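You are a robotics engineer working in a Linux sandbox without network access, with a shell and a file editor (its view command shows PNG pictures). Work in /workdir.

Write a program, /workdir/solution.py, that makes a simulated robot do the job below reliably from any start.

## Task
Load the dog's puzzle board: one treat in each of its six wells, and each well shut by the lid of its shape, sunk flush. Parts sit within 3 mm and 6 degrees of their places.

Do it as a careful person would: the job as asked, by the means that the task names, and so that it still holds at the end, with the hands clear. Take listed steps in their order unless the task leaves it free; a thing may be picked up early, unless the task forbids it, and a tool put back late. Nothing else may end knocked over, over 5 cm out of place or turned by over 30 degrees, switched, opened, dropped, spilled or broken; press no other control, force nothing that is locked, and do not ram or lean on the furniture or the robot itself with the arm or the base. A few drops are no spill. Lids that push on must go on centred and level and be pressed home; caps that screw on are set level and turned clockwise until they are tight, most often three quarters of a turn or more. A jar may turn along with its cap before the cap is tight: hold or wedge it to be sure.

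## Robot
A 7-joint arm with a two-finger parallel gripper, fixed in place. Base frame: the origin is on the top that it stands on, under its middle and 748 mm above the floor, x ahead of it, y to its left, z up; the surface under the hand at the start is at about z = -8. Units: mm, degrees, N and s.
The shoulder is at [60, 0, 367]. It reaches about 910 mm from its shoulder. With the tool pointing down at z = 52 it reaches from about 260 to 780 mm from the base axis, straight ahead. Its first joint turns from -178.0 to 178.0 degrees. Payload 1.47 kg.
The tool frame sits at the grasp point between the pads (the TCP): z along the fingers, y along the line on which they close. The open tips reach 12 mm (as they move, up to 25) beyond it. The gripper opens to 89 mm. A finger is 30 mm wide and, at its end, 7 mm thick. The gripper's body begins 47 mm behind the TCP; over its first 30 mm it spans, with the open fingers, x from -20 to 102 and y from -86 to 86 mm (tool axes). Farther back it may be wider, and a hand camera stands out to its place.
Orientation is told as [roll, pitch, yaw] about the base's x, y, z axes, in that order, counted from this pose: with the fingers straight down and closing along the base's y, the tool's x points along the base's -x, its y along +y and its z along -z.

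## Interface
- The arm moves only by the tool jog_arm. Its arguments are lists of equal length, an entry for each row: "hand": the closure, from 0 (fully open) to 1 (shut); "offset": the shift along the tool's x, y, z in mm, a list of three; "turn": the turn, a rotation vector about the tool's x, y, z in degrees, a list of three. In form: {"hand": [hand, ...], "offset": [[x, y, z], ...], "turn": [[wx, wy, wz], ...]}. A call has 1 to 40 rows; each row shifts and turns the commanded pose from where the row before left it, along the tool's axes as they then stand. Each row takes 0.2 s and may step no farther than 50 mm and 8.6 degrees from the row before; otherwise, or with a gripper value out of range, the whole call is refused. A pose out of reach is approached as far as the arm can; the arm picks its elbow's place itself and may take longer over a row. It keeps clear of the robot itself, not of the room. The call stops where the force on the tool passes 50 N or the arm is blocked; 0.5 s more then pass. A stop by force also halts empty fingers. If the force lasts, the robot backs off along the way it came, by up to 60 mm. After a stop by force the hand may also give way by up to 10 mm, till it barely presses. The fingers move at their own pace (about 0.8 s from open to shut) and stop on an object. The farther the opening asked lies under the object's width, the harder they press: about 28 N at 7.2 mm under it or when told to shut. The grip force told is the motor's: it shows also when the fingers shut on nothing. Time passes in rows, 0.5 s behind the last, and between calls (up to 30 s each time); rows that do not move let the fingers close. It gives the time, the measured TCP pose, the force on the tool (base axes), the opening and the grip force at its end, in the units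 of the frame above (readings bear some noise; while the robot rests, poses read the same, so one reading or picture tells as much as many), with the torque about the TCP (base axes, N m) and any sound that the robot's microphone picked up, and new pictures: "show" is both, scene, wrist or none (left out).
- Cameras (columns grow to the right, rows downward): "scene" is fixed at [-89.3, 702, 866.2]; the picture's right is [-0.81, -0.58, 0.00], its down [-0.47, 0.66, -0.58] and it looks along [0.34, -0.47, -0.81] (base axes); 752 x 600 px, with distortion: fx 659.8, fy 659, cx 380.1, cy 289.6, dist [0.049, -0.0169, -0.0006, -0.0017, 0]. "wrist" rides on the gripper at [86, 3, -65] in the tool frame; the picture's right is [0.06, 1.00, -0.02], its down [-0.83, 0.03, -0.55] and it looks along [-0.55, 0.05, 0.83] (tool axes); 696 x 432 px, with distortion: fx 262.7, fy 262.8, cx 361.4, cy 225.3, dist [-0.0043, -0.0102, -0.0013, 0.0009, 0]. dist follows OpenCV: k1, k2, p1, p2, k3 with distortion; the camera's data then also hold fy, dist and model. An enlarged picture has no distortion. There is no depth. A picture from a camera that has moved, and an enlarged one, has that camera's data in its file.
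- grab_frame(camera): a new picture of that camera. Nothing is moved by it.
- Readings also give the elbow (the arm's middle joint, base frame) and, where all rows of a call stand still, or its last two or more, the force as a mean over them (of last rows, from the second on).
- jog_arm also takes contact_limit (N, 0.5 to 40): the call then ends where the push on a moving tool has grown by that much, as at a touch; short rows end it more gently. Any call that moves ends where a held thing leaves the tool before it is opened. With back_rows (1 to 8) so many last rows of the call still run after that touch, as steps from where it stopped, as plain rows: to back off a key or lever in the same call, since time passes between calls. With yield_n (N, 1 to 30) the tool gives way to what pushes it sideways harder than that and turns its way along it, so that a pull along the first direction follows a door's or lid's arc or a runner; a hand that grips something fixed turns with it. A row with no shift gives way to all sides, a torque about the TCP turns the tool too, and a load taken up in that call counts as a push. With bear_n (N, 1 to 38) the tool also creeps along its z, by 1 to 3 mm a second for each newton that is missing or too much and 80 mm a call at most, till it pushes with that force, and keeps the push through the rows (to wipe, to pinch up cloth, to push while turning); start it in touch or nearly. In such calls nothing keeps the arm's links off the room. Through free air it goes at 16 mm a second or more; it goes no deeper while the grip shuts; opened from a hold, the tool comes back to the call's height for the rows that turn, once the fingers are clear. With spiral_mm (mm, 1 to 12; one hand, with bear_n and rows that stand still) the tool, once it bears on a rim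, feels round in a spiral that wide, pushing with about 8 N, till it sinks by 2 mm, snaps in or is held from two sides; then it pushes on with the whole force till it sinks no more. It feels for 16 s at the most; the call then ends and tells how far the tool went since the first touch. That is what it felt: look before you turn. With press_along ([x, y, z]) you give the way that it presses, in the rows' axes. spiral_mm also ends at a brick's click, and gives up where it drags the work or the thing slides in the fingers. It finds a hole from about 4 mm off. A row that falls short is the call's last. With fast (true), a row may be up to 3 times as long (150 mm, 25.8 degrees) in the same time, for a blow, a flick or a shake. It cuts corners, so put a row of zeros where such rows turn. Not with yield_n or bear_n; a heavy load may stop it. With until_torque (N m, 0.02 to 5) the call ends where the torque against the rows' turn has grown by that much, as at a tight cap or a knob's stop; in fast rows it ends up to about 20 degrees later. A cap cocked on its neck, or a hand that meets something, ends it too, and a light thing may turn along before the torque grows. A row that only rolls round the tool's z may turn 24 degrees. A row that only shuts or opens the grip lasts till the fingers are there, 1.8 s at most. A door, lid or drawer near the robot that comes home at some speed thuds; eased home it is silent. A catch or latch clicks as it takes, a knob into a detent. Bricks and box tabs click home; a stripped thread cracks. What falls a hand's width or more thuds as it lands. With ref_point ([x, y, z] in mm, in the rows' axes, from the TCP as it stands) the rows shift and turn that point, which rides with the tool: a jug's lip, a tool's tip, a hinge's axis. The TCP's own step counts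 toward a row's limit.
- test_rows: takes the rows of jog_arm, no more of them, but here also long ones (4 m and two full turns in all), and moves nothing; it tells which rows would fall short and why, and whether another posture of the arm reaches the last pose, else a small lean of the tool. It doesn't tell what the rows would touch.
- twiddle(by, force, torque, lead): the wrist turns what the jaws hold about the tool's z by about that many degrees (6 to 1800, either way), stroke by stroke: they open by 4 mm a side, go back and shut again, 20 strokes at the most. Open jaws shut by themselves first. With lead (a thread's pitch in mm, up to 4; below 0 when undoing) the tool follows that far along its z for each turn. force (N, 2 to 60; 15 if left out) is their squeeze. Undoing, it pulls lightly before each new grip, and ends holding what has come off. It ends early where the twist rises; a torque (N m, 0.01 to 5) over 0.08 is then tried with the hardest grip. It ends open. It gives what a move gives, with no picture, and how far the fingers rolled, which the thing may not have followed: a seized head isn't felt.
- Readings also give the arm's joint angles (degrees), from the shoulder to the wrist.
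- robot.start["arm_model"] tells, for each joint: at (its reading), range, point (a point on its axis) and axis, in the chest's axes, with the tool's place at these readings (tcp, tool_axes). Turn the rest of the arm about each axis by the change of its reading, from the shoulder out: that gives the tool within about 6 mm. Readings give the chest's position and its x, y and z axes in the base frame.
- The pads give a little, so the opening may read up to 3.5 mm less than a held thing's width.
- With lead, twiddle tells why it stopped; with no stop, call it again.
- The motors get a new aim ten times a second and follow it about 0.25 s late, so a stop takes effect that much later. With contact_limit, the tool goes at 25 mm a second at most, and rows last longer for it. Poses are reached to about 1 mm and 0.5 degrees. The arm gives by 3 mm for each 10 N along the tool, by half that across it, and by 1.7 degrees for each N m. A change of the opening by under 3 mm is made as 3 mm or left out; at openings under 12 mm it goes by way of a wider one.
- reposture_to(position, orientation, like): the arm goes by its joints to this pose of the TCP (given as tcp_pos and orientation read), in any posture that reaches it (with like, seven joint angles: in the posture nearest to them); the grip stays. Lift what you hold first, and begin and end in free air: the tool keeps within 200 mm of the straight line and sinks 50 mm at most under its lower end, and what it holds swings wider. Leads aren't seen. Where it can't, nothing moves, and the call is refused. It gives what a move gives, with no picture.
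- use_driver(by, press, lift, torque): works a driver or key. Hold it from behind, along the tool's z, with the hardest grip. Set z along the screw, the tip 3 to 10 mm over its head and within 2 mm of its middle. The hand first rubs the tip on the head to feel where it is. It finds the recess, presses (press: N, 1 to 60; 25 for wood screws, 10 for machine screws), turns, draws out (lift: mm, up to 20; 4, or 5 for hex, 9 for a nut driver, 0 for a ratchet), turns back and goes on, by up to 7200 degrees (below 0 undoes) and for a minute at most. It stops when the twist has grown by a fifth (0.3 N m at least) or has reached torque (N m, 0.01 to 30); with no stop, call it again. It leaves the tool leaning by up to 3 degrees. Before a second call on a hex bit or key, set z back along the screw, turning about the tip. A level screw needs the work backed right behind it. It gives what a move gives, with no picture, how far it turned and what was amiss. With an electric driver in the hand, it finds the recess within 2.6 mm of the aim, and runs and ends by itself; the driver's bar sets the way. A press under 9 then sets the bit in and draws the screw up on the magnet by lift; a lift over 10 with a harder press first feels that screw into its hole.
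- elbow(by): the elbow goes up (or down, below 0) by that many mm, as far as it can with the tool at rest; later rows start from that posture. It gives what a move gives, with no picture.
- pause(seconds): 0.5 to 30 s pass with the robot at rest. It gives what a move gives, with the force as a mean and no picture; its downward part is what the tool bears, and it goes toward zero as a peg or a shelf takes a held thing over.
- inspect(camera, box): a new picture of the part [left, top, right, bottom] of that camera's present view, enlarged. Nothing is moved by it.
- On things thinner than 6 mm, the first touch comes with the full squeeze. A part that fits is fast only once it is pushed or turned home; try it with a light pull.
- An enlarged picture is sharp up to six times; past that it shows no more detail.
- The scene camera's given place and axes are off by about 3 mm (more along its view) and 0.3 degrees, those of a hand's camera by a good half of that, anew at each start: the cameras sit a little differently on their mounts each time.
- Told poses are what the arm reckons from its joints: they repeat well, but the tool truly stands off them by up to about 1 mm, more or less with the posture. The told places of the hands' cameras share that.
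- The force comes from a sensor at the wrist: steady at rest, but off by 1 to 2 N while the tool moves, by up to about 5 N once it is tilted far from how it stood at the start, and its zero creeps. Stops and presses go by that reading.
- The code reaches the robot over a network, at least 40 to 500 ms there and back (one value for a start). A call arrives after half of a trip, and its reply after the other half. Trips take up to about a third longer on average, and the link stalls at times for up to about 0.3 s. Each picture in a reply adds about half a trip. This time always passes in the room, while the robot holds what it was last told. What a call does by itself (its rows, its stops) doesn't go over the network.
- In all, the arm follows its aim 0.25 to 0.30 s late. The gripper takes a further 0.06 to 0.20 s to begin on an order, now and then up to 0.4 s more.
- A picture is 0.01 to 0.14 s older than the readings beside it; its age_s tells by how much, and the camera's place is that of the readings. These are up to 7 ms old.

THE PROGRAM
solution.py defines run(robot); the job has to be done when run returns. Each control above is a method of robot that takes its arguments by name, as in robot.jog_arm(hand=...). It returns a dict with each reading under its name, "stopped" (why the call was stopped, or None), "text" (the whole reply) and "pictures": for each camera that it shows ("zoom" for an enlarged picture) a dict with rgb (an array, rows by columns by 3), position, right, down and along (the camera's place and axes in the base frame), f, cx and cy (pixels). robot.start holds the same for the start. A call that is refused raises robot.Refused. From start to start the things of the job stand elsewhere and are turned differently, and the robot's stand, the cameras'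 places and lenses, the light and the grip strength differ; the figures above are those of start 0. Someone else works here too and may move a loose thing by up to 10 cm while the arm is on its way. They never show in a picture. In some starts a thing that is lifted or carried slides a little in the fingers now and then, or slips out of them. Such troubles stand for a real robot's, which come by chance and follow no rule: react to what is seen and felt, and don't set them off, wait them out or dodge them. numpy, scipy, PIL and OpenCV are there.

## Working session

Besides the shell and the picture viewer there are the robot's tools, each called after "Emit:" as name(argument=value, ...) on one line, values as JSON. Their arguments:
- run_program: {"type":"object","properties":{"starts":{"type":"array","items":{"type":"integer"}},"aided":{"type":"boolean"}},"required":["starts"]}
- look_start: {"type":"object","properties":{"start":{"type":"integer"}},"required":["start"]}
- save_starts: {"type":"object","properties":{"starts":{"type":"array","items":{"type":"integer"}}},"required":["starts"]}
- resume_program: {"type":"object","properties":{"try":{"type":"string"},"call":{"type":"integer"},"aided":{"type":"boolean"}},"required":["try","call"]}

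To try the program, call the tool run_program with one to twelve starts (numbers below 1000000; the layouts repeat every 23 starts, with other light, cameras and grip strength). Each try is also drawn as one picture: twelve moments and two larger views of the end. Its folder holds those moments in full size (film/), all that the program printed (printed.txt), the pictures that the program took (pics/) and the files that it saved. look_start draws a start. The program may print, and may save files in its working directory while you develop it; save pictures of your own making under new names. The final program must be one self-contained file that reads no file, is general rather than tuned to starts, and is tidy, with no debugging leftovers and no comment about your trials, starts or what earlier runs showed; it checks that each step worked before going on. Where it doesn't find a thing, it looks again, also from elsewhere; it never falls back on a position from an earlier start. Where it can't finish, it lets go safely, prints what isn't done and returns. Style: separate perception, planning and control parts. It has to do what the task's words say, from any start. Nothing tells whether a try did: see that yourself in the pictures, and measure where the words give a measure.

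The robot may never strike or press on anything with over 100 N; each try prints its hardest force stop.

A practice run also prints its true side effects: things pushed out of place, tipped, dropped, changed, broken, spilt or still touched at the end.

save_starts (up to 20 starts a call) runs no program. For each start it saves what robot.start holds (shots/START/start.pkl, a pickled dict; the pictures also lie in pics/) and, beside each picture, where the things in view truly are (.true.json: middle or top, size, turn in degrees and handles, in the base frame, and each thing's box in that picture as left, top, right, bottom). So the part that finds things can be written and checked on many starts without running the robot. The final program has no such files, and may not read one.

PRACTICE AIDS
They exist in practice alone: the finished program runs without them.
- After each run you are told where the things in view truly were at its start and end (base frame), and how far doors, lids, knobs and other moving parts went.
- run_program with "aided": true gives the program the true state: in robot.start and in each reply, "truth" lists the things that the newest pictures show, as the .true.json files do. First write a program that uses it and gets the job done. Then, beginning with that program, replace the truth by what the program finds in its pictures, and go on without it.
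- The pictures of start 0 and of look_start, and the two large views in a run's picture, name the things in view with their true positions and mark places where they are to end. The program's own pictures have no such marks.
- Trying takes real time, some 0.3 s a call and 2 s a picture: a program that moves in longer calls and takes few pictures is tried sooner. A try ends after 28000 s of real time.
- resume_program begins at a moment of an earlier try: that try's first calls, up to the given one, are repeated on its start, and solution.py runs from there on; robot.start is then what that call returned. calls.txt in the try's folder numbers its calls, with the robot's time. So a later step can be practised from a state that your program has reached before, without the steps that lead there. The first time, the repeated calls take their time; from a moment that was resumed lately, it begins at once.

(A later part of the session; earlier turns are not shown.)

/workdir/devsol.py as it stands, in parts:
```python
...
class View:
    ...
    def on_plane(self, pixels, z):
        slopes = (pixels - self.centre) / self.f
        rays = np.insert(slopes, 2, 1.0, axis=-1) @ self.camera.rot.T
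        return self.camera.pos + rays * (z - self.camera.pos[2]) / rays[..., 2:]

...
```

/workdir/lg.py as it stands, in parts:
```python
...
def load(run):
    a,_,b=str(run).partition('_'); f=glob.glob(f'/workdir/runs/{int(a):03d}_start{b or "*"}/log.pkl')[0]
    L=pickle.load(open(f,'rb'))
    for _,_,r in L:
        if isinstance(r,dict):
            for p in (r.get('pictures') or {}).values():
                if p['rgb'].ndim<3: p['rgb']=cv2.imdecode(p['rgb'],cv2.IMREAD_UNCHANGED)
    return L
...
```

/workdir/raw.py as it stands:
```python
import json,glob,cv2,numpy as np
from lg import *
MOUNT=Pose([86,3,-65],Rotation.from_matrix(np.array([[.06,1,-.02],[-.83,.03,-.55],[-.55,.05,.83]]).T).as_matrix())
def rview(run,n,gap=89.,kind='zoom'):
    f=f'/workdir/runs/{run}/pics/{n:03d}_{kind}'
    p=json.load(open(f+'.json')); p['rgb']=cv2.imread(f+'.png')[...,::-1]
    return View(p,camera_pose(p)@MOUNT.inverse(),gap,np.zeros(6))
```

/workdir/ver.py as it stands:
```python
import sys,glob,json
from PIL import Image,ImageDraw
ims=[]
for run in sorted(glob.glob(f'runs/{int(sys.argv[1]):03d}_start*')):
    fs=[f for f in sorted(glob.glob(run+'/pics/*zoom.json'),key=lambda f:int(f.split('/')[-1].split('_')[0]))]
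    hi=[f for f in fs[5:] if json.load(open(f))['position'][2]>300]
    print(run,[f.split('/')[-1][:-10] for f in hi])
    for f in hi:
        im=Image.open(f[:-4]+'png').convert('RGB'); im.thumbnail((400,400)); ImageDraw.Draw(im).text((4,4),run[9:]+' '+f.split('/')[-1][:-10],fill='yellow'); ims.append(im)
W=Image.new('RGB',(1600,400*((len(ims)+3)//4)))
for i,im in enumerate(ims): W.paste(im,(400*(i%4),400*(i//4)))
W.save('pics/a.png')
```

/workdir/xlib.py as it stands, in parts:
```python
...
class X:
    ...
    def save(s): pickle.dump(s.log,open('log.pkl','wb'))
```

View /workdir/pics/a.png

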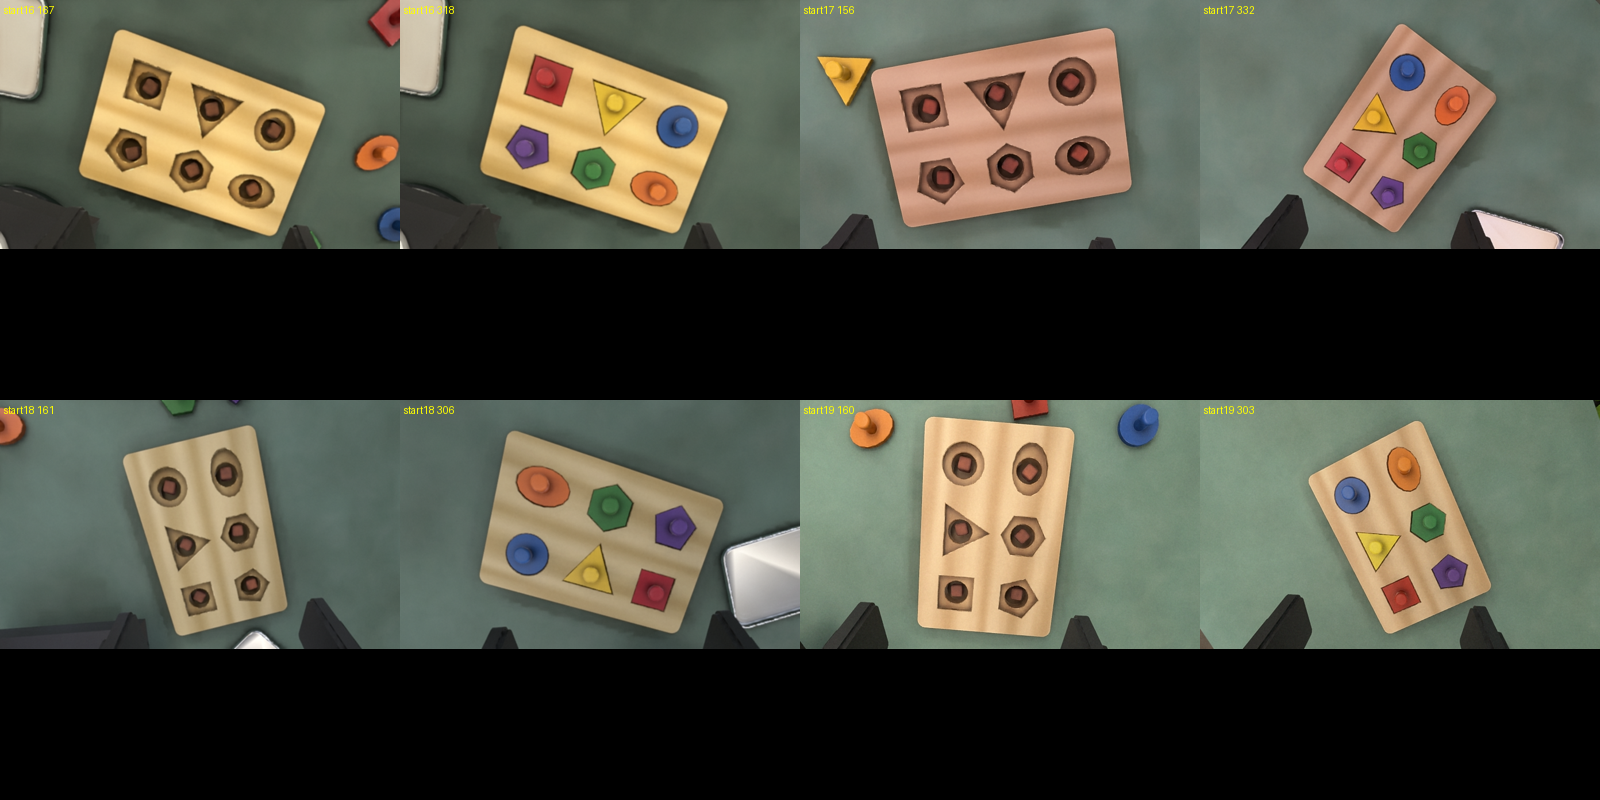

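Emit:
run_program(starts=[20,21,22,1003,2500,40007])

```text
start 20: the program ran to its end; ended at 544 s after 265 calls; force stops 0; side effects: none; picture: runs/040_start20/film.png
truly, at the start (base frame, mm): dog puzzle board middle [547.0, 64.0, 13.0], turned -123.0 degrees; dog treat middle [622.0, -233.0, 6.0], turned -114.0 degrees; round lid middle [341.0, 137.0, 11.0], turned -119.0 degrees; dog treat middle [667.0, -252.0, 6.0], turned 136.0 degrees; triangular lid middle [164.0, 244.0, 11.0], turned 133.0 degrees; dog treat middle [709.0, -315.0, 6.0], turned -154.0 degrees; square lid middle [284.0, 343.0, 11.0], turned 98.0 degrees; dog treat middle [645.0, -197.0, 6.0], turned -83.0 degrees; oval lid middle [232.0, 2.0, 11.0], turned -153.0 degrees; dog treat middle [712.0, -219.0, 6.0], turned -166.0 degrees; hexagonal lid middle [171.0, 112.0, 11.0], turned 83.0 degrees; dog treat middle [753.0, -268.0, 6.0], turned 53.0 degrees; pentagonal lid middle [441.0, 250.0, 11.0], turned -31.0 degrees
truly, at the end (base frame, mm): dog puzzle board middle [547.0, 64.0, 13.0], turned -123.0 degrees; round lid middle [560.0, 175.0, 42.0], turned -122.0 degrees; triangular lid middle [506.0, 102.0, 42.0], turned -4.0 degrees; square lid middle [453.0, 8.0, 42.0], turned 57.0 degrees; oval lid middle [643.0, 121.0, 42.0], turned -122.0 degrees; hexagonal lid middle [590.0, 36.0, 42.0], turned 57.0 degrees; pentagonal lid middle [538.0, -45.0, 42.0], turned -51.0 degrees
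Done: each of the six wells holds a treat and is shut by its lid.

start 21: the program ran to its end; ended at 482 s after 276 calls; force stops 0; side effects: none; picture: runs/040_start21/film.png
truly, at the start (base frame, mm): dog puzzle board middle [403.0, 104.0, 8.0], turned -124.0 degrees; dog treat middle [379.0, -162.0, 2.0], turned 2.0 degrees; round lid middle [652.0, 101.0, 6.0], turned -130.0 degrees; dog treat middle [338.0, -227.0, 2.0], turned 110.0 degrees; triangular lid middle [775.0, 81.0, 6.0], turned -105.0 degrees; dog treat middle [311.0, -249.0, 2.0], turned -63.0 degrees; square lid middle [645.0, 406.0, 6.0], turned -89.0 degrees; dog treat middle [451.0, -178.0, 2.0], turned 53.0 degrees; oval lid middle [641.0, 251.0, 6.0], turned 9.0 degrees; dog treat middle [403.0, -217.0, 2.0], turned -104.0 degrees; hexagonal lid middle [504.0, 311.0, 6.0], turned -45.0 degrees; dog treat middle [355.0, -259.0, 2.0], turned 173.0 degrees; pentagonal lid middle [843.0, 166.0, 6.0], turned 142.0 degrees; treat tray middle [377.0, -220.0, -3.0], turned -129.0 degrees
truly, at the end (base frame, mm): dog puzzle board middle [403.0, 104.0, 8.0], turned -124.0 degrees; round lid middle [417.0, 202.0, 34.0], turned -118.0 degrees; triangular lid middle [367.0, 139.0, 34.0], turned -4.0 degrees; square lid middle [317.0, 54.0, 34.0], turned 146.0 degrees; oval lid middle [491.0, 152.0, 34.0], turned 55.0 degrees; hexagonal lid middle [441.0, 79.0, 34.0], turned -64.0 degrees; pentagonal lid middle [389.0, 2.0, 34.0], turned 165.0 degrees; treat tray middle [377.0, -220.0, -3.0], turned -129.0 degrees
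Done: each of the six wells holds a treat and is shut by its lid.

start 22: the program ran to its end; ended at 512 s after 291 calls; force stops 0; side effects: none; picture: runs/040_start22/film.png
truly, at the start (base frame, mm): dog puzzle board middle [365.0, -52.0, 17.0], turned 50.0 degrees; dog treat middle [330.0, 272.0, 10.0], turned 52.0 degrees; round lid middle [675.0, -343.0, 15.0], turned -81.0 degrees; dog treat middle [304.0, 313.0, 10.0], turned 122.0 degrees; triangular lid middle [768.0, -145.0, 15.0], turned 136.0 degrees; dog treat middle [247.0, 368.0, 10.0], turned 97.0 degrees; square lid middle [610.0, -40.0, 15.0], turned -47.0 degrees; dog treat middle [282.0, 235.0, 10.0], turned 34.0 degrees; oval lid middle [470.0, -302.0, 15.0], turned -8.0 degrees; dog treat middle [246.0, 280.0, 10.0], turned 48.0 degrees; hexagonal lid middle [605.0, 113.0, 15.0], turned 64.0 degrees; dog treat middle [208.0, 334.0, 10.0], turned -96.0 degrees; pentagonal lid middle [826.0, 59.0, 15.0], turned 91.0 degrees; treat tray middle [268.0, 305.0, 3.0], turned 112.0 degrees
truly, at the end (base frame, mm): dog puzzle board middle [365.0, -52.0, 17.0], turned 50.0 degrees; round lid middle [340.0, -162.0, 47.0], turned -93.0 degrees; triangular lid middle [403.0, -95.0, 47.0], turned 171.0 degrees; square lid middle [469.0, -6.0, 47.0], turned -39.0 degrees; oval lid middle [261.0, -98.0, 47.0], turned 51.0 degrees; hexagonal lid middle [325.0, -20.0, 47.0], turned 51.0 degrees; pentagonal lid middle [393.0, 62.0, 47.0], turned -22.0 degrees
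Setback: the fingers are empty.
Setback: the fingers are empty.
Done: each of the six wells holds a treat and is shut by its lid.

start 1003: the program ran to its end; ended at 560 s after 269 calls; force stops 0; side effects: none; picture: runs/040_start1003/film.png
truly, at the start (base frame, mm): dog puzzle board middle [572.0, 69.0, 12.0], turned 149.0 degrees; dog treat middle [304.0, -133.0, 6.0], turned -67.0 degrees; round lid middle [626.0, 335.0, 10.0], turned -165.0 degrees; dog treat middle [324.0, -162.0, 6.0], turned 17.0 degrees; triangular lid middle [392.0, 289.0, 10.0], turned 120.0 degrees; dog treat middle [294.0, -205.0, 6.0], turned 129.0 degrees; square lid middle [444.0, 375.0, 10.0], turned -89.0 degrees; dog treat middle [384.0, -99.0, 6.0], turned 163.0 degrees; oval lid middle [686.0, 212.0, 10.0], turned 150.0 degrees; dog treat middle [368.0, -150.0, 6.0], turned -170.0 degrees; hexagonal lid middle [540.0, 288.0, 10.0], turned 62.0 degrees; dog treat middle [372.0, -216.0, 6.0], turned -145.0 degrees; pentagonal lid middle [820.0, 251.0, 10.0], turned -138.0 degrees
truly, at the end (base frame, mm): dog puzzle board middle [572.0, 69.0, 12.0], turned 149.0 degrees; round lid middle [674.0, 60.0, 38.0], turned -164.0 degrees; triangular lid middle [592.0, 117.0, 38.0], turned 29.0 degrees; square lid middle [519.0, 156.0, 39.0], turned -122.0 degrees; oval lid middle [627.0, -18.0, 39.0], turned 148.0 degrees; hexagonal lid middle [548.0, 30.0, 38.0], turned 29.0 degrees; pentagonal lid middle [472.0, 75.0, 39.0], turned -140.0 degrees; treat tray middle [336.0, -172.0, 0.0], turned -94.0 degrees
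Done: each of the six wells holds a treat and is shut by its lid.

start 2500: the program ran to its end; ended at 609 s after 268 calls; force stops 0; side effects: none; picture: runs/040_start2500/film.png
truly, at the start (base frame, mm): dog puzzle board middle [268.0, -214.0, 8.0], turned 91.0 degrees; dog treat middle [319.0, 84.0, 2.0], turned -65.0 degrees; round lid middle [249.0, -548.0, 6.0], turned -179.0 degrees; dog treat middle [322.0, 140.0, 2.0], turned 28.0 degrees; triangular lid middle [517.0, -556.0, 6.0], turned -11.0 degrees; dog treat middle [317.0, 181.0, 2.0], turned 145.0 degrees; square lid middle [514.0, -409.0, 6.0], turned 156.0 degrees; dog treat middle [268.0, 75.0, 2.0], turned -7.0 degrees; oval lid middle [340.0, -469.0, 6.0], turned 140.0 degrees; dog treat middle [266.0, 117.0, 2.0], turned -151.0 degrees; hexagonal lid middle [164.0, -421.0, 6.0], turned 25.0 degrees; dog treat middle [248.0, 164.0, 2.0], turned 103.0 degrees; pentagonal lid middle [194.0, -667.0, 6.0], turned -177.0 degrees
truly, at the end (base frame, mm): dog puzzle board middle [268.0, -214.0, 8.0], turned 91.0 degrees; round lid middle [314.0, -302.0, 34.0], turned -144.0 degrees; triangular lid middle [317.0, -223.0, 34.0], turned -149.0 degrees; square lid middle [312.0, -125.0, 34.0], turned -179.0 degrees; oval lid middle [225.0, -304.0, 34.0], turned 91.0 degrees; hexagonal lid middle [223.0, -214.0, 34.0], turned 91.0 degrees; pentagonal lid middle [222.0, -129.0, 34.0], turned 163.0 degrees; treat tray middle [295.0, 122.0, -4.0], turned 98.0 degrees
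Done: each of the six wells holds a treat and is shut by its lid.

start 40007: the program ran to its end; ended at 570 s after 291 calls; force stops 0; side effects: none; picture: runs/040_start40007/film.png
truly, at the start (base frame, mm): dog puzzle board middle [305.0, -216.0, 18.0], turned -157.0 degrees; dog treat middle [381.0, 68.0, 11.0], turned 141.0 degrees; round lid middle [562.0, -297.0, 16.0], turned 30.0 degrees; dog treat middle [356.0, 137.0, 11.0], turned 58.0 degrees; triangular lid middle [359.0, -661.0, 16.0], turned -161.0 degrees; dog treat middle [353.0, 191.0, 11.0], turned 61.0 degrees; square lid middle [417.0, -467.0, 16.0], turned -112.0 degrees; dog treat middle [291.0, 73.0, 11.0], turned -70.0 degrees; oval lid middle [224.0, -461.0, 16.0], turned 52.0 degrees; dog treat middle [308.0, 121.0, 11.0], turned -11.0 degrees; hexagonal lid middle [638.0, -527.0, 16.0], turned 151.0 degrees; dog treat middle [294.0, 184.0, 11.0], turned 100.0 degrees; pentagonal lid middle [261.0, -561.0, 16.0], turned -157.0 degrees; treat tray middle [336.0, 122.0, 4.0], turned 93.0 degrees
truly, at the end (base frame, mm): dog puzzle board middle [305.0, -216.0, 18.0], turned -157.0 degrees; round lid middle [380.0, -131.0, 48.0], turned 36.0 degrees; triangular lid middle [275.0, -168.0, 48.0], turned 83.0 degrees; square lid middle [193.0, -209.0, 48.0], turned -158.0 degrees; oval lid middle [419.0, -224.0, 48.0], turned 23.0 degrees; hexagonal lid middle [325.0, -263.0, 48.0], turned 142.0 degrees; pentagonal lid middle [234.0, -304.0, 48.0], turned -158.0 degrees; treat tray middle [336.0, 122.0, 4.0], turned 93.0 degrees
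Setback: the fingers are empty.
Done: each of the six wells holds a treat and is shut by its lid.
```

```bash
cd /workdir && sed -i 's/400\*((len(ims)+3)\/\/4)/250*((len(ims)+3)\/\/4)/; s/400\*(i\/\/4)/250*(i\/\/4)/' ver.py && python3 ver.py 40; cat runs/040_start22/printed.txt; cat runs/040_start40007/printed.txt
```

```text
runs/040_start1003 ['157', '313']
runs/040_start20 ['168', '308']
runs/040_start21 ['155', '317']
runs/040_start22 ['159', '221', '261', '333']
runs/040_start2500 ['167', '312']
runs/040_start40007 ['161', '247', '334']
Setback: the fingers are empty.
Setback: the fingers are empty.
Done: each of the six wells holds a treat and is shut by its lid.
Setback: the fingers are empty.
Done: each of the six wells holds a treat and is shut by its lid.
```

View /workdir/pics/a.png

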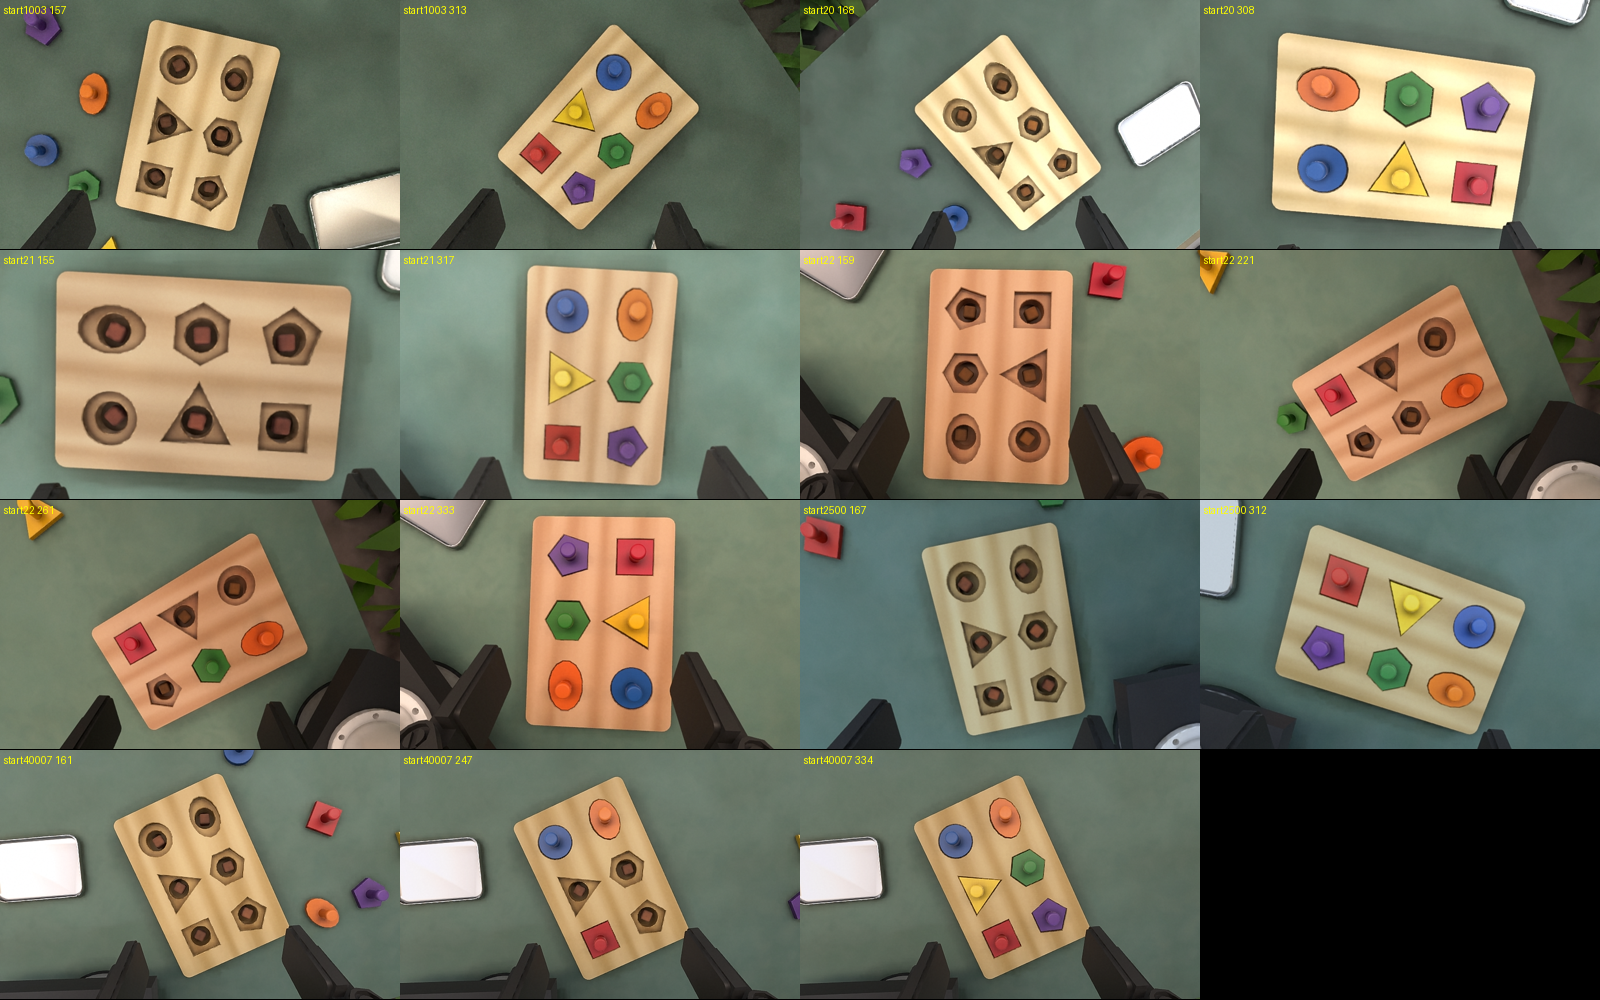

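```bash
cd /workdir && cat > ev.py <<'EOF'
import glob,json
from PIL import Image,ImageDraw
rows=[]
for run,n in (('040_start22',221),('040_start22',261),('040_start40007',247)):
    fs=sorted([f for f in glob.glob(f'runs/{run}/pics/*.png') if 'scene' not in f],key=lambda f:int(f.split('/')[-1].split('_')[0]))
    i=[k for k,f in enumerate(fs) if int(f.split('/')[-1].split('_')[0])==n][0]
    rows.append([fs[k] for k in (i-4,i-2,i-1,i+1,i+2)])
W=Image.new('RGB',(1750,660))
for r,row in enumerate(rows):
    for c,f in enumerate(row):
        im=Image.open(f).convert('RGB'); im.thumbnail((350,220)); p=json.load(open(f[:-3]+'json'))['position']
        ImageDraw.Draw(im).text((4,4),f.split('_',1)[1].replace('/pics','')+' '+str([round(x) for x in p]),fill='yellow'); W.paste(im,(350*c,220*r))
W.save('pics/a.png')
EOF
python3 ev.py
cat > meas.py <<'EOF'
import numpy as np
R={16:((268,-214,8,91),6,[(315,-303,34,-144),(318,-222,34,-149),(312,-125,34,-179),(226,-304,34,91),(224,-216,34,91),(221,-129,34,163)]),
17:((477,78,12,146),10,[(578,65,38,-148),(499,126,38,26),(427,168,38,-124),(528,-11,38,147),(451,40,38,-34),(375,94,38,1)]),
18:((247,327,17,-80),16,[(187,408,44,-92),(196,328,44,40),(219,231,44,101),(276,424,44,100),(292,336,44,-140),(306,248,44,64)]),
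19:((442,192,10,-125),8,[(456,296,38,-158),(405,229,38,-5),(350,141,38,145),(535,242,38,-125),(481,165,38,175),(427,85,38,163)]),
20:((547,64,13,-123),11,[(560,175,42,-122),(506,102,42,-4),(453,8,42,57),(643,121,42,-122),(590,36,42,57),(538,-45,42,-51)]),
21:((403,104,8,-124),6,[(417,202,34,-118),(367,139,34,-4),(317,54,34,146),(491,152,34,55),(441,79,34,-64),(389,2,34,165)]),
22:((365,-52,17,50),15,[(340,-162,47,-93),(403,-95,47,171),(469,-6,47,-39),(261,-98,47,51),(325,-20,47,51),(393,62,47,-22)]),
1003:((572,69,12,149),10,[(674,60,38,-164),(592,117,38,29),(519,156,39,-122),(627,-18,39,148),(548,30,38,29),(472,75,39,-140)]),
2500:((268,-214,8,91),6,[(314,-302,34,-144),(317,-223,34,-149),(312,-125,34,-179),(225,-304,34,91),(223,-214,34,91),(222,-129,34,163)]),
40007:((305,-216,18,-157),16,[(380,-131,48,36),(275,-168,48,83),(193,-209,48,-158),(419,-224,48,23),(325,-263,48,142),(234,-304,48,-158)])}
rot=lambda a: np.array([[np.cos(np.radians(a)),-np.sin(np.radians(a))],[np.sin(np.radians(a)),np.cos(np.radians(a))]])
W=np.array([(-95,-47.5),(0,-47.5),(95,-47.5),(-95,47.5),(0,47.5),(95,47.5)]); per=[0,120,90,180,60,72]
box=[0,21.5/2,0,0,0,(25.9/np.cos(np.pi/5)-25.9)/2]  # the told middle is that of the bounding box
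for k,(b,z0,L) in R.items():
    L=np.array(L,float); loc=(L[:,:2]-b[:2])@rot(b[3]); model=W+np.array([rot(l[3]-b[3])@(0,o) for l,o in zip(L,box)])
    s=(loc*model).sum()/(model**2).sum()
    ang=max(abs((l[3]-b[3]+p/2)%p-p/2) for l,p in zip(L,per) if p)
    print(k,'scale %.3f  xy %.1f  z %.1f  turn %.0f'%(s,np.linalg.norm(loc-s*model,axis=1).max(),abs(L[:,2]-z0-30*s).max(),ang))
EOF
python3 meas.py; cmp solution.py final_v2.py && cmp solution.py runs/040_start22/solution.py && echo same
```

```text
16 scale 0.938  xy 1.3  z 0.1  turn 0
17 scale 0.967  xy 1.1  z 1.0  turn 1
18 scale 0.950  xy 1.7  z 0.5  turn 1
19 scale 0.990  xy 1.4  z 0.3  turn 0
20 scale 1.048  xy 2.0  z 0.4  turn 1
21 scale 0.939  xy 1.5  z 0.2  turn 1
22 scale 1.070  xy 1.5  z 0.1  turn 1
1003 scale 0.964  xy 2.0  z 0.9  turn 1
2500 scale 0.935  xy 1.3  z 0.0  turn 0
40007 scale 1.062  xy 2.0  z 0.1  turn 1
same
```

View /workdir/pics/a.png

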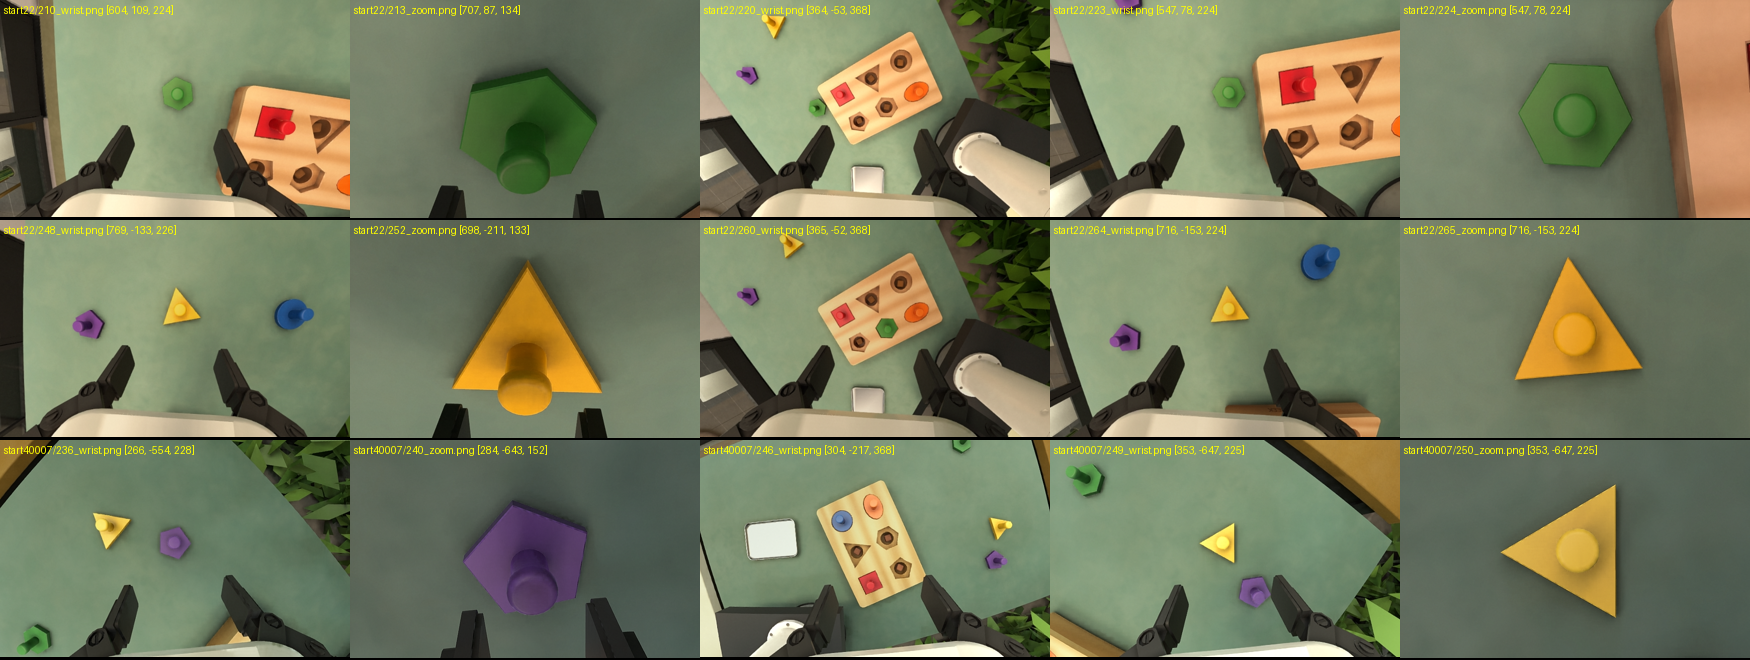

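```bash
cd /workdir && python3 - <<'EOF'
import glob
for run,ns in (('040_start22',(213,252)),('040_start40007',(240,))):
    z=sorted(int(f.split('/')[-1].split('_')[0]) for f in glob.glob(f'runs/{run}/pics/*zoom.png'))
    L=[l.strip() for l in open(f'runs/{run}/calls.txt')]; I=[i for i,l in enumerate(L) if 'inspect' in l]
    for n in ns:
        i=I[z.index(n)]; print(run,n,len(z),len(I),' | '.join(l[:60] for l in L[i:i+9]))
EOF
```

```text
040_start22 213 73 73 180 312.8 s inspect | 181 313.8 s jog_arm | 182 319.4 s jog_arm | 183 320.6 s jog_arm | 184 321.8 s jog_arm | 185 326.0 s jog_arm | 186 326.1 s grab_frame | 187 326.5 s inspect | 188 329.7 s jog_arm
040_start22 252 73 73 215 374.9 s inspect | 216 376.0 s jog_arm | 217 381.7 s jog_arm | 218 382.9 s jog_arm | 219 384.1 s jog_arm | 220 386.1 s jog_arm | 221 387.1 s jog_arm | 222 391.3 s jog_arm | 223 391.4 s grab_frame
040_start40007 240 72 72 203 390.8 s inspect | 204 392.1 s jog_arm | 205 397.8 s jog_arm | 206 399.2 s jog_arm | 207 400.6 s jog_arm | 208 406.0 s jog_arm | 209 406.1 s grab_frame | 210 406.6 s inspect | 211 410.9 s jog_arm
```

```bash
cd /workdir && python3 - <<'EOF'
from raw import *
import os
def at(run,n,kind,px,z):
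    v=rview(run,n,kind=kind); h,w=v.rgb.shape[:2]; s=w/350
    return v.on_plane(np.array(px,float)*s,z).round()
print('22 hex before',at('040_start22',210,'wrist',(177,94),33),'last look',at('040_start22',213,'zoom',(173,173),33),'after',at('040_start22',224,'zoom',(175,115),33))
print('22 tri before',at('040_start22',248,'wrist',(180,89),33),'last look',at('040_start22',252,'zoom',(175,174),33),'after',at('040_start22',265,'zoom',(175,113),33))
print('40007 pent before',at('040_start40007',236,'wrist',(174,103),34),'last look',at('040_start40007',240,'zoom',(182,153),34),'after',at('040_start40007',249,'wrist',(207,156),34))
for f in sorted(glob.glob('runs/040_start40007/pics/*wrist.json')):
    n=int(f.split('/')[-1][:3])
    if n>230: print(n,np.round(json.load(open(f))['position']))
EOF
```

```text
22 hex before [605. 112.  33.] last look [608. 111.  33.] after [550.  76.  33.]
22 tri before [ 776. -139.   33.] last look [ 772. -139.   33.] after [ 722. -159.   33.]
40007 pent before [ 261. -558.   34.] last look [ 260. -561.   34.] after [ 247. -636.   34.]
236 [ 266. -554.  228.]
246 [ 304. -217.  368.]
249 [ 353. -647.  225.]
273 [ 244. -635.  226.]
297 [ 632. -525.  226.]
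312 [ 460. -439.  226.]
333 [ 304. -215.  368.]
```

Emit:
run_program(starts=[1167,1398,1629,1860,2091,2322,2542,2773,3005,23020])

```text
start 1167: the program ran to its end; ended at 602 s after 313 calls; force stops 0; side effects: none; picture: runs/041_start1167/film.png
truly, at the start (base frame, mm): dog puzzle board middle [477.0, 78.0, 12.0], turned 146.0 degrees; dog treat middle [254.0, -78.0, 5.0], turned -175.0 degrees; round lid middle [621.0, 244.0, 10.0], turned -131.0 degrees; dog treat middle [220.0, -138.0, 5.0], turned -120.0 degrees; triangular lid middle [376.0, 289.0, 10.0], turned 14.0 degrees; dog treat middle [221.0, -181.0, 5.0], turned 164.0 degrees; square lid middle [741.0, 172.0, 10.0], turned -88.0 degrees; dog treat middle [315.0, -69.0, 5.0], turned 82.0 degrees; oval lid middle [871.0, 198.0, 10.0], turned -134.0 degrees; dog treat middle [295.0, -126.0, 5.0], turned -37.0 degrees; hexagonal lid middle [611.0, 339.0, 10.0], turned -7.0 degrees; dog treat middle [278.0, -210.0, 5.0], turned 44.0 degrees; pentagonal lid middle [690.0, 457.0, 10.0], turned 45.0 degrees; treat tray middle [255.0, -141.0, -1.0], turned -104.0 degrees
truly, at the end (base frame, mm): dog puzzle board middle [477.0, 78.0, 12.0], turned 146.0 degrees; round lid middle [579.0, 65.0, 38.0], turned -149.0 degrees; triangular lid middle [498.0, 126.0, 38.0], turned 26.0 degrees; square lid middle [427.0, 167.0, 38.0], turned -124.0 degrees; oval lid middle [527.0, -12.0, 38.0], turned 146.0 degrees; hexagonal lid middle [452.0, 40.0, 38.0], turned 86.0 degrees; pentagonal lid middle [375.0, 94.0, 38.0], turned 1.0 degrees; treat tray middle [255.0, -141.0, -1.0], turned -104.0 degrees
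Setback: the fingers are empty.
Done: each of the six wells holds a treat and is shut by its lid.

start 1398: the program ran to its end; ended at 489 s after 263 calls; force stops 0; side effects: none; picture: runs/041_start1398/film.png
truly, at the start (base frame, mm): dog puzzle board middle [247.0, 327.0, 17.0], turned -80.0 degrees; dog treat middle [275.0, 37.0, 11.0], turned -114.0 degrees; round lid middle [115.0, 614.0, 16.0], turned -118.0 degrees; dog treat middle [310.0, 37.0, 11.0], turned -176.0 degrees; triangular lid middle [309.0, 721.0, 16.0], turned 139.0 degrees; dog treat middle [360.0, -8.0, 11.0], turned -71.0 degrees; square lid middle [100.0, 768.0, 16.0], turned 14.0 degrees; dog treat middle [296.0, 111.0, 11.0], turned -77.0 degrees; oval lid middle [-57.0, 511.0, 16.0], turned -172.0 degrees; dog treat middle [332.0, 66.0, 11.0], turned 57.0 degrees; hexagonal lid middle [211.0, 547.0, 16.0], turned -83.0 degrees; dog treat middle [389.0, 42.0, 11.0], turned -150.0 degrees; pentagonal lid middle [294.0, 565.0, 16.0], turned 38.0 degrees; treat tray middle [331.0, 48.0, 5.0], turned -47.0 degrees
truly, at the end (base frame, mm): dog puzzle board middle [247.0, 327.0, 17.0], turned -80.0 degrees; round lid middle [187.0, 409.0, 44.0], turned -92.0 degrees; triangular lid middle [196.0, 327.0, 44.0], turned 40.0 degrees; square lid middle [218.0, 230.0, 44.0], turned 101.0 degrees; oval lid middle [275.0, 423.0, 44.0], turned 100.0 degrees; hexagonal lid middle [292.0, 336.0, 44.0], turned -140.0 degrees; pentagonal lid middle [305.0, 248.0, 44.0], turned 64.0 degrees; treat tray middle [331.0, 48.0, 5.0], turned -47.0 degrees
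Done: each of the six wells holds a treat and is shut by its lid.

start 1629: the program ran to its end; ended at 481 s after 257 calls; force stops 0; side effects: none; picture: runs/041_start1629/film.png
truly, at the start (base frame, mm): dog puzzle board middle [442.0, 192.0, 10.0], turned -125.0 degrees; dog treat middle [274.0, -79.0, 4.0], turned 29.0 degrees; round lid middle [712.0, 221.0, 8.0], turned -151.0 degrees; dog treat middle [239.0, -130.0, 4.0], turned 132.0 degrees; triangular lid middle [621.0, 425.0, 8.0], turned 104.0 degrees; dog treat middle [224.0, -165.0, 4.0], turned 178.0 degrees; square lid middle [589.0, 337.0, 8.0], turned 160.0 degrees; dog treat middle [300.0, -116.0, 4.0], turned 102.0 degrees; oval lid middle [364.0, 419.0, 8.0], turned 178.0 degrees; dog treat middle [286.0, -158.0, 4.0], turned 62.0 degrees; hexagonal lid middle [722.0, 354.0, 8.0], turned 77.0 degrees; dog treat middle [234.0, -204.0, 4.0], turned 118.0 degrees; pentagonal lid middle [375.0, 546.0, 8.0], turned -146.0 degrees; treat tray middle [257.0, -136.0, -2.0], turned -124.0 degrees
truly, at the end (base frame, mm): dog puzzle board middle [442.0, 192.0, 10.0], turned -125.0 degrees; round lid middle [456.0, 295.0, 38.0], turned -157.0 degrees; triangular lid middle [404.0, 228.0, 38.0], turned -4.0 degrees; square lid middle [350.0, 141.0, 38.0], turned 145.0 degrees; oval lid middle [535.0, 242.0, 38.0], turned -124.0 degrees; hexagonal lid middle [481.0, 165.0, 38.0], turned 175.0 degrees; pentagonal lid middle [426.0, 86.0, 38.0], turned 163.0 degrees; treat tray middle [257.0, -136.0, -2.0], turned -124.0 degrees
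Done: each of the six wells holds a treat and is shut by its lid.

start 1860: the program ran to its end; ended at 584 s after 288 calls; force stops 0; side effects: none; picture: runs/041_start1860/film.png
truly, at the start (base frame, mm): dog puzzle board middle [547.0, 64.0, 13.0], turned -123.0 degrees; dog treat middle [622.0, -233.0, 6.0], turned -114.0 degrees; round lid middle [341.0, 137.0, 11.0], turned -119.0 degrees; dog treat middle [667.0, -252.0, 6.0], turned 136.0 degrees; triangular lid middle [164.0, 244.0, 11.0], turned 133.0 degrees; dog treat middle [709.0, -315.0, 6.0], turned -154.0 degrees; square lid middle [284.0, 343.0, 11.0], turned 98.0 degrees; dog treat middle [645.0, -197.0, 6.0], turned -83.0 degrees; oval lid middle [232.0, 2.0, 11.0], turned -153.0 degrees; dog treat middle [712.0, -219.0, 6.0], turned -166.0 degrees; hexagonal lid middle [171.0, 112.0, 11.0], turned 83.0 degrees; dog treat middle [753.0, -268.0, 6.0], turned 53.0 degrees; pentagonal lid middle [441.0, 250.0, 11.0], turned -31.0 degrees; treat tray middle [688.0, -245.0, -1.0], turned -39.0 degrees
truly, at the end (base frame, mm): dog puzzle board middle [547.0, 64.0, 13.0], turned -123.0 degrees; round lid middle [560.0, 173.0, 42.0], turned -107.0 degrees; triangular lid middle [496.0, 86.0, 42.0], turned 117.0 degrees; square lid middle [452.0, 8.0, 42.0], turned 57.0 degrees; oval lid middle [644.0, 120.0, 42.0], turned -122.0 degrees; hexagonal lid middle [589.0, 36.0, 42.0], turned 57.0 degrees; pentagonal lid middle [537.0, -44.0, 42.0], turned -51.0 degrees; treat tray middle [688.0, -241.0, -1.0], turned -39.0 degrees
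Setback: the thing no longer lies as it was seen.
Done: each of the six wells holds a treat and is shut by its lid.

start 2091: the program ran to its end; ended at 567 s after 275 calls; force stops 0; side effects: none; picture: runs/041_start2091/film.png
truly, at the start (base frame, mm): dog puzzle board middle [403.0, 104.0, 8.0], turned -124.0 degrees; dog treat middle [379.0, -162.0, 2.0], turned 2.0 degrees; round lid middle [652.0, 101.0, 6.0], turned -130.0 degrees; dog treat middle [338.0, -227.0, 2.0], turned 110.0 degrees; triangular lid middle [775.0, 81.0, 6.0], turned -105.0 degrees; dog treat middle [311.0, -249.0, 2.0], turned -63.0 degrees; square lid middle [645.0, 406.0, 6.0], turned -89.0 degrees; dog treat middle [451.0, -178.0, 2.0], turned 53.0 degrees; oval lid middle [641.0, 251.0, 6.0], turned 9.0 degrees; dog treat middle [403.0, -217.0, 2.0], turned -104.0 degrees; hexagonal lid middle [504.0, 311.0, 6.0], turned -45.0 degrees; dog treat middle [355.0, -259.0, 2.0], turned 173.0 degrees; pentagonal lid middle [843.0, 166.0, 6.0], turned 142.0 degrees; treat tray middle [377.0, -220.0, -3.0], turned -129.0 degrees
truly, at the end (base frame, mm): dog puzzle board middle [403.0, 104.0, 8.0], turned -124.0 degrees; round lid middle [416.0, 203.0, 34.0], turned -104.0 degrees; triangular lid middle [367.0, 139.0, 34.0], turned -4.0 degrees; square lid middle [316.0, 55.0, 34.0], turned 146.0 degrees; oval lid middle [490.0, 153.0, 34.0], turned 55.0 degrees; hexagonal lid middle [441.0, 78.0, 34.0], turned -65.0 degrees; pentagonal lid middle [389.0, 3.0, 34.0], turned 164.0 degrees; treat tray middle [375.0, -221.0, -3.0], turned -130.0 degrees
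Done: each of the six wells holds a treat and is shut by its lid.

start 2322: the program ran to its end; ended at 513 s after 279 calls; force stops 0; side effects: none; picture: runs/041_start2322/film.png
truly, at the start (base frame, mm): dog puzzle board middle [365.0, -52.0, 17.0], turned 50.0 degrees; dog treat middle [330.0, 272.0, 10.0], turned 52.0 degrees; round lid middle [675.0, -343.0, 15.0], turned -81.0 degrees; dog treat middle [304.0, 313.0, 10.0], turned 122.0 degrees; triangular lid middle [768.0, -145.0, 15.0], turned 136.0 degrees; dog treat middle [247.0, 368.0, 10.0], turned 97.0 degrees; square lid middle [610.0, -40.0, 15.0], turned -47.0 degrees; dog treat middle [282.0, 235.0, 10.0], turned 34.0 degrees; oval lid middle [470.0, -302.0, 15.0], turned -8.0 degrees; dog treat middle [246.0, 280.0, 10.0], turned 48.0 degrees; hexagonal lid middle [605.0, 113.0, 15.0], turned 64.0 degrees; dog treat middle [208.0, 334.0, 10.0], turned -96.0 degrees; pentagonal lid middle [826.0, 59.0, 15.0], turned 91.0 degrees; treat tray middle [268.0, 305.0, 3.0], turned 112.0 degrees
truly, at the end (base frame, mm): dog puzzle board middle [365.0, -52.0, 17.0], turned 50.0 degrees; round lid middle [339.0, -162.0, 47.0], turned -93.0 degrees; triangular lid middle [416.0, -80.0, 47.0], turned -69.0 degrees; square lid middle [469.0, -6.0, 47.0], turned -40.0 degrees; oval lid middle [261.0, -98.0, 47.0], turned 51.0 degrees; hexagonal lid middle [325.0, -19.0, 47.0], turned -10.0 degrees; pentagonal lid middle [393.0, 62.0, 47.0], turned -22.0 degrees
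Setback: the thing no longer lies as it was seen.
Done: each of the six wells holds a treat and is shut by its lid.

start 2542: the program ran to its end; ended at 514 s after 275 calls; force stops 0; side effects: none; picture: runs/041_start2542/film.png
truly, at the start (base frame, mm): dog puzzle board middle [449.0, -138.0, 11.0], turned -30.0 degrees; dog treat middle [147.0, -253.0, 5.0], turned 61.0 degrees; round lid middle [576.0, 170.0, 9.0], turned 94.0 degrees; dog treat middle [116.0, -274.0, 5.0], turned 101.0 degrees; triangular lid middle [441.0, 203.0, 9.0], turned 134.0 degrees; dog treat middle [67.0, -353.0, 5.0], turned -170.0 degrees; square lid middle [321.0, 302.0, 9.0], turned -116.0 degrees; dog treat middle [180.0, -257.0, 5.0], turned 147.0 degrees; oval lid middle [541.0, 95.0, 9.0], turned 101.0 degrees; dog treat middle [151.0, -330.0, 5.0], turned -93.0 degrees; hexagonal lid middle [428.0, 94.0, 9.0], turned 151.0 degrees; dog treat middle [119.0, -380.0, 5.0], turned -60.0 degrees; pentagonal lid middle [530.0, 284.0, 9.0], turned -142.0 degrees
truly, at the end (base frame, mm): dog puzzle board middle [449.0, -138.0, 11.0], turned -30.0 degrees; round lid middle [347.0, -132.0, 38.0], turned 51.0 degrees; triangular lid middle [417.0, -179.0, 38.0], turned 90.0 degrees; square lid middle [506.0, -222.0, 38.0], turned 150.0 degrees; oval lid middle [392.0, -53.0, 38.0], turned 151.0 degrees; hexagonal lid middle [472.0, -98.0, 38.0], turned 90.0 degrees; pentagonal lid middle [551.0, -147.0, 38.0], turned -173.0 degrees; treat tray middle [127.0, -306.0, -1.0], turned -122.0 degrees
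Setback: the thing no longer lies as it was seen.
Done: each of the six wells holds a treat and is shut by its lid.

start 2773: the program ran to its end; ended at 471 s after 273 calls; force stops 0; side effects: none; picture: runs/041_start2773/film.png
truly, at the start (base frame, mm): dog puzzle board middle [506.0, -24.0, 19.0], turned 120.0 degrees; dog treat middle [323.0, -198.0, 12.0], turned 153.0 degrees; round lid middle [515.0, 267.0, 17.0], turned 47.0 degrees; dog treat middle [291.0, -226.0, 12.0], turned 49.0 degrees; dog treat middle [244.0, -214.0, 12.0], turned -43.0 degrees; square lid middle [694.0, 272.0, 17.0], turned -36.0 degrees; dog treat middle [362.0, -251.0, 12.0], turned -176.0 degrees; oval lid middle [646.0, 71.0, 17.0], turned 59.0 degrees; dog treat middle [320.0, -250.0, 12.0], turned -42.0 degrees; hexagonal lid middle [834.0, 21.0, 17.0], turned 149.0 degrees; dog treat middle [261.0, -271.0, 12.0], turned 85.0 degrees; pentagonal lid middle [615.0, 357.0, 17.0], turned 64.0 degrees; treat tray middle [301.0, -235.0, 5.0], turned -154.0 degrees
truly, at the end (base frame, mm): dog puzzle board middle [506.0, -24.0, 19.0], turned 120.0 degrees; round lid middle [597.0, -84.0, 47.0], turned 36.0 degrees; triangular lid middle [559.0, -5.0, 47.0], turned -120.0 degrees; square lid middle [501.0, 86.0, 47.0], turned -61.0 degrees; oval lid middle [512.0, -133.0, 47.0], turned 120.0 degrees; hexagonal lid middle [464.0, -48.0, 47.0], turned 60.0 degrees; pentagonal lid middle [413.0, 39.0, 47.0], turned 47.0 degrees; treat tray middle [301.0, -235.0, 5.0], turned -154.0 degrees
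Done: each of the six wells holds a treat and is shut by its lid.

start 3005: the program ran to its end; ended at 534 s after 273 calls; force stops 0; side effects: none; picture: runs/041_start3005/film.png
truly, at the start (base frame, mm): dog puzzle board middle [453.0, 162.0, 15.0], turned 149.0 degrees; dog treat middle [259.0, 17.0, 9.0], turned 52.0 degrees; round lid middle [815.0, 343.0, 13.0], turned 47.0 degrees; dog treat middle [267.0, -35.0, 9.0], turned -49.0 degrees; triangular lid middle [400.0, 560.0, 13.0], turned 102.0 degrees; dog treat middle [251.0, -80.0, 9.0], turned 175.0 degrees; square lid middle [591.0, 360.0, 13.0], turned -163.0 degrees; dog treat middle [323.0, 52.0, 9.0], turned 2.0 degrees; oval lid middle [628.0, 495.0, 13.0], turned -34.0 degrees; dog treat middle [318.0, -44.0, 9.0], turned 171.0 degrees; hexagonal lid middle [398.0, 411.0, 13.0], turned 103.0 degrees; dog treat middle [301.0, -93.0, 9.0], turned -83.0 degrees; pentagonal lid middle [734.0, 44.0, 13.0], turned -155.0 degrees; treat tray middle [282.0, -24.0, 2.0], turned -93.0 degrees
truly, at the end (base frame, mm): dog puzzle board middle [453.0, 162.0, 15.0], turned 149.0 degrees; round lid middle [560.0, 154.0, 43.0], turned 42.0 degrees; triangular lid middle [473.0, 211.0, 43.0], turned 29.0 degrees; square lid middle [396.0, 252.0, 43.0], turned -121.0 degrees; oval lid middle [511.0, 71.0, 43.0], turned 149.0 degrees; hexagonal lid middle [429.0, 121.0, 43.0], turned 89.0 degrees; pentagonal lid middle [349.0, 168.0, 43.0], turned -139.0 degrees; treat tray middle [282.0, -24.0, 2.0], turned -93.0 degrees
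Done: each of the six wells holds a treat and is shut by its lid.

start 23020: the program ran to its end; ended at 534 s after 273 calls; force stops 0; side effects: none; picture: runs/041_start23020/film.png
truly, at the start (base frame, mm): dog puzzle board middle [547.0, 64.0, 13.0], turned -123.0 degrees; dog treat middle [622.0, -233.0, 6.0], turned -114.0 degrees; round lid middle [341.0, 137.0, 11.0], turned -119.0 degrees; dog treat middle [667.0, -252.0, 6.0], turned 136.0 degrees; triangular lid middle [164.0, 244.0, 11.0], turned 133.0 degrees; dog treat middle [709.0, -315.0, 6.0], turned -154.0 degrees; square lid middle [284.0, 343.0, 11.0], turned 98.0 degrees; dog treat middle [645.0, -197.0, 6.0], turned -83.0 degrees; oval lid middle [232.0, 2.0, 11.0], turned -153.0 degrees; dog treat middle [712.0, -219.0, 6.0], turned -166.0 degrees; hexagonal lid middle [171.0, 112.0, 11.0], turned 83.0 degrees; dog treat middle [753.0, -268.0, 6.0], turned 53.0 degrees; pentagonal lid middle [441.0, 250.0, 11.0], turned -31.0 degrees
truly, at the end (base frame, mm): dog puzzle board middle [547.0, 64.0, 13.0], turned -123.0 degrees; round lid middle [561.0, 174.0, 42.0], turned -121.0 degrees; triangular lid middle [496.0, 86.0, 42.0], turned 116.0 degrees; square lid middle [452.0, 7.0, 42.0], turned 57.0 degrees; oval lid middle [644.0, 120.0, 42.0], turned -123.0 degrees; hexagonal lid middle [590.0, 36.0, 42.0], turned 57.0 degrees; pentagonal lid middle [538.0, -45.0, 42.0], turned -52.0 degrees; treat tray middle [688.0, -245.0, -1.0], turned -39.0 degrees
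Done: each of the six wells holds a treat and is shut by its lid.
```

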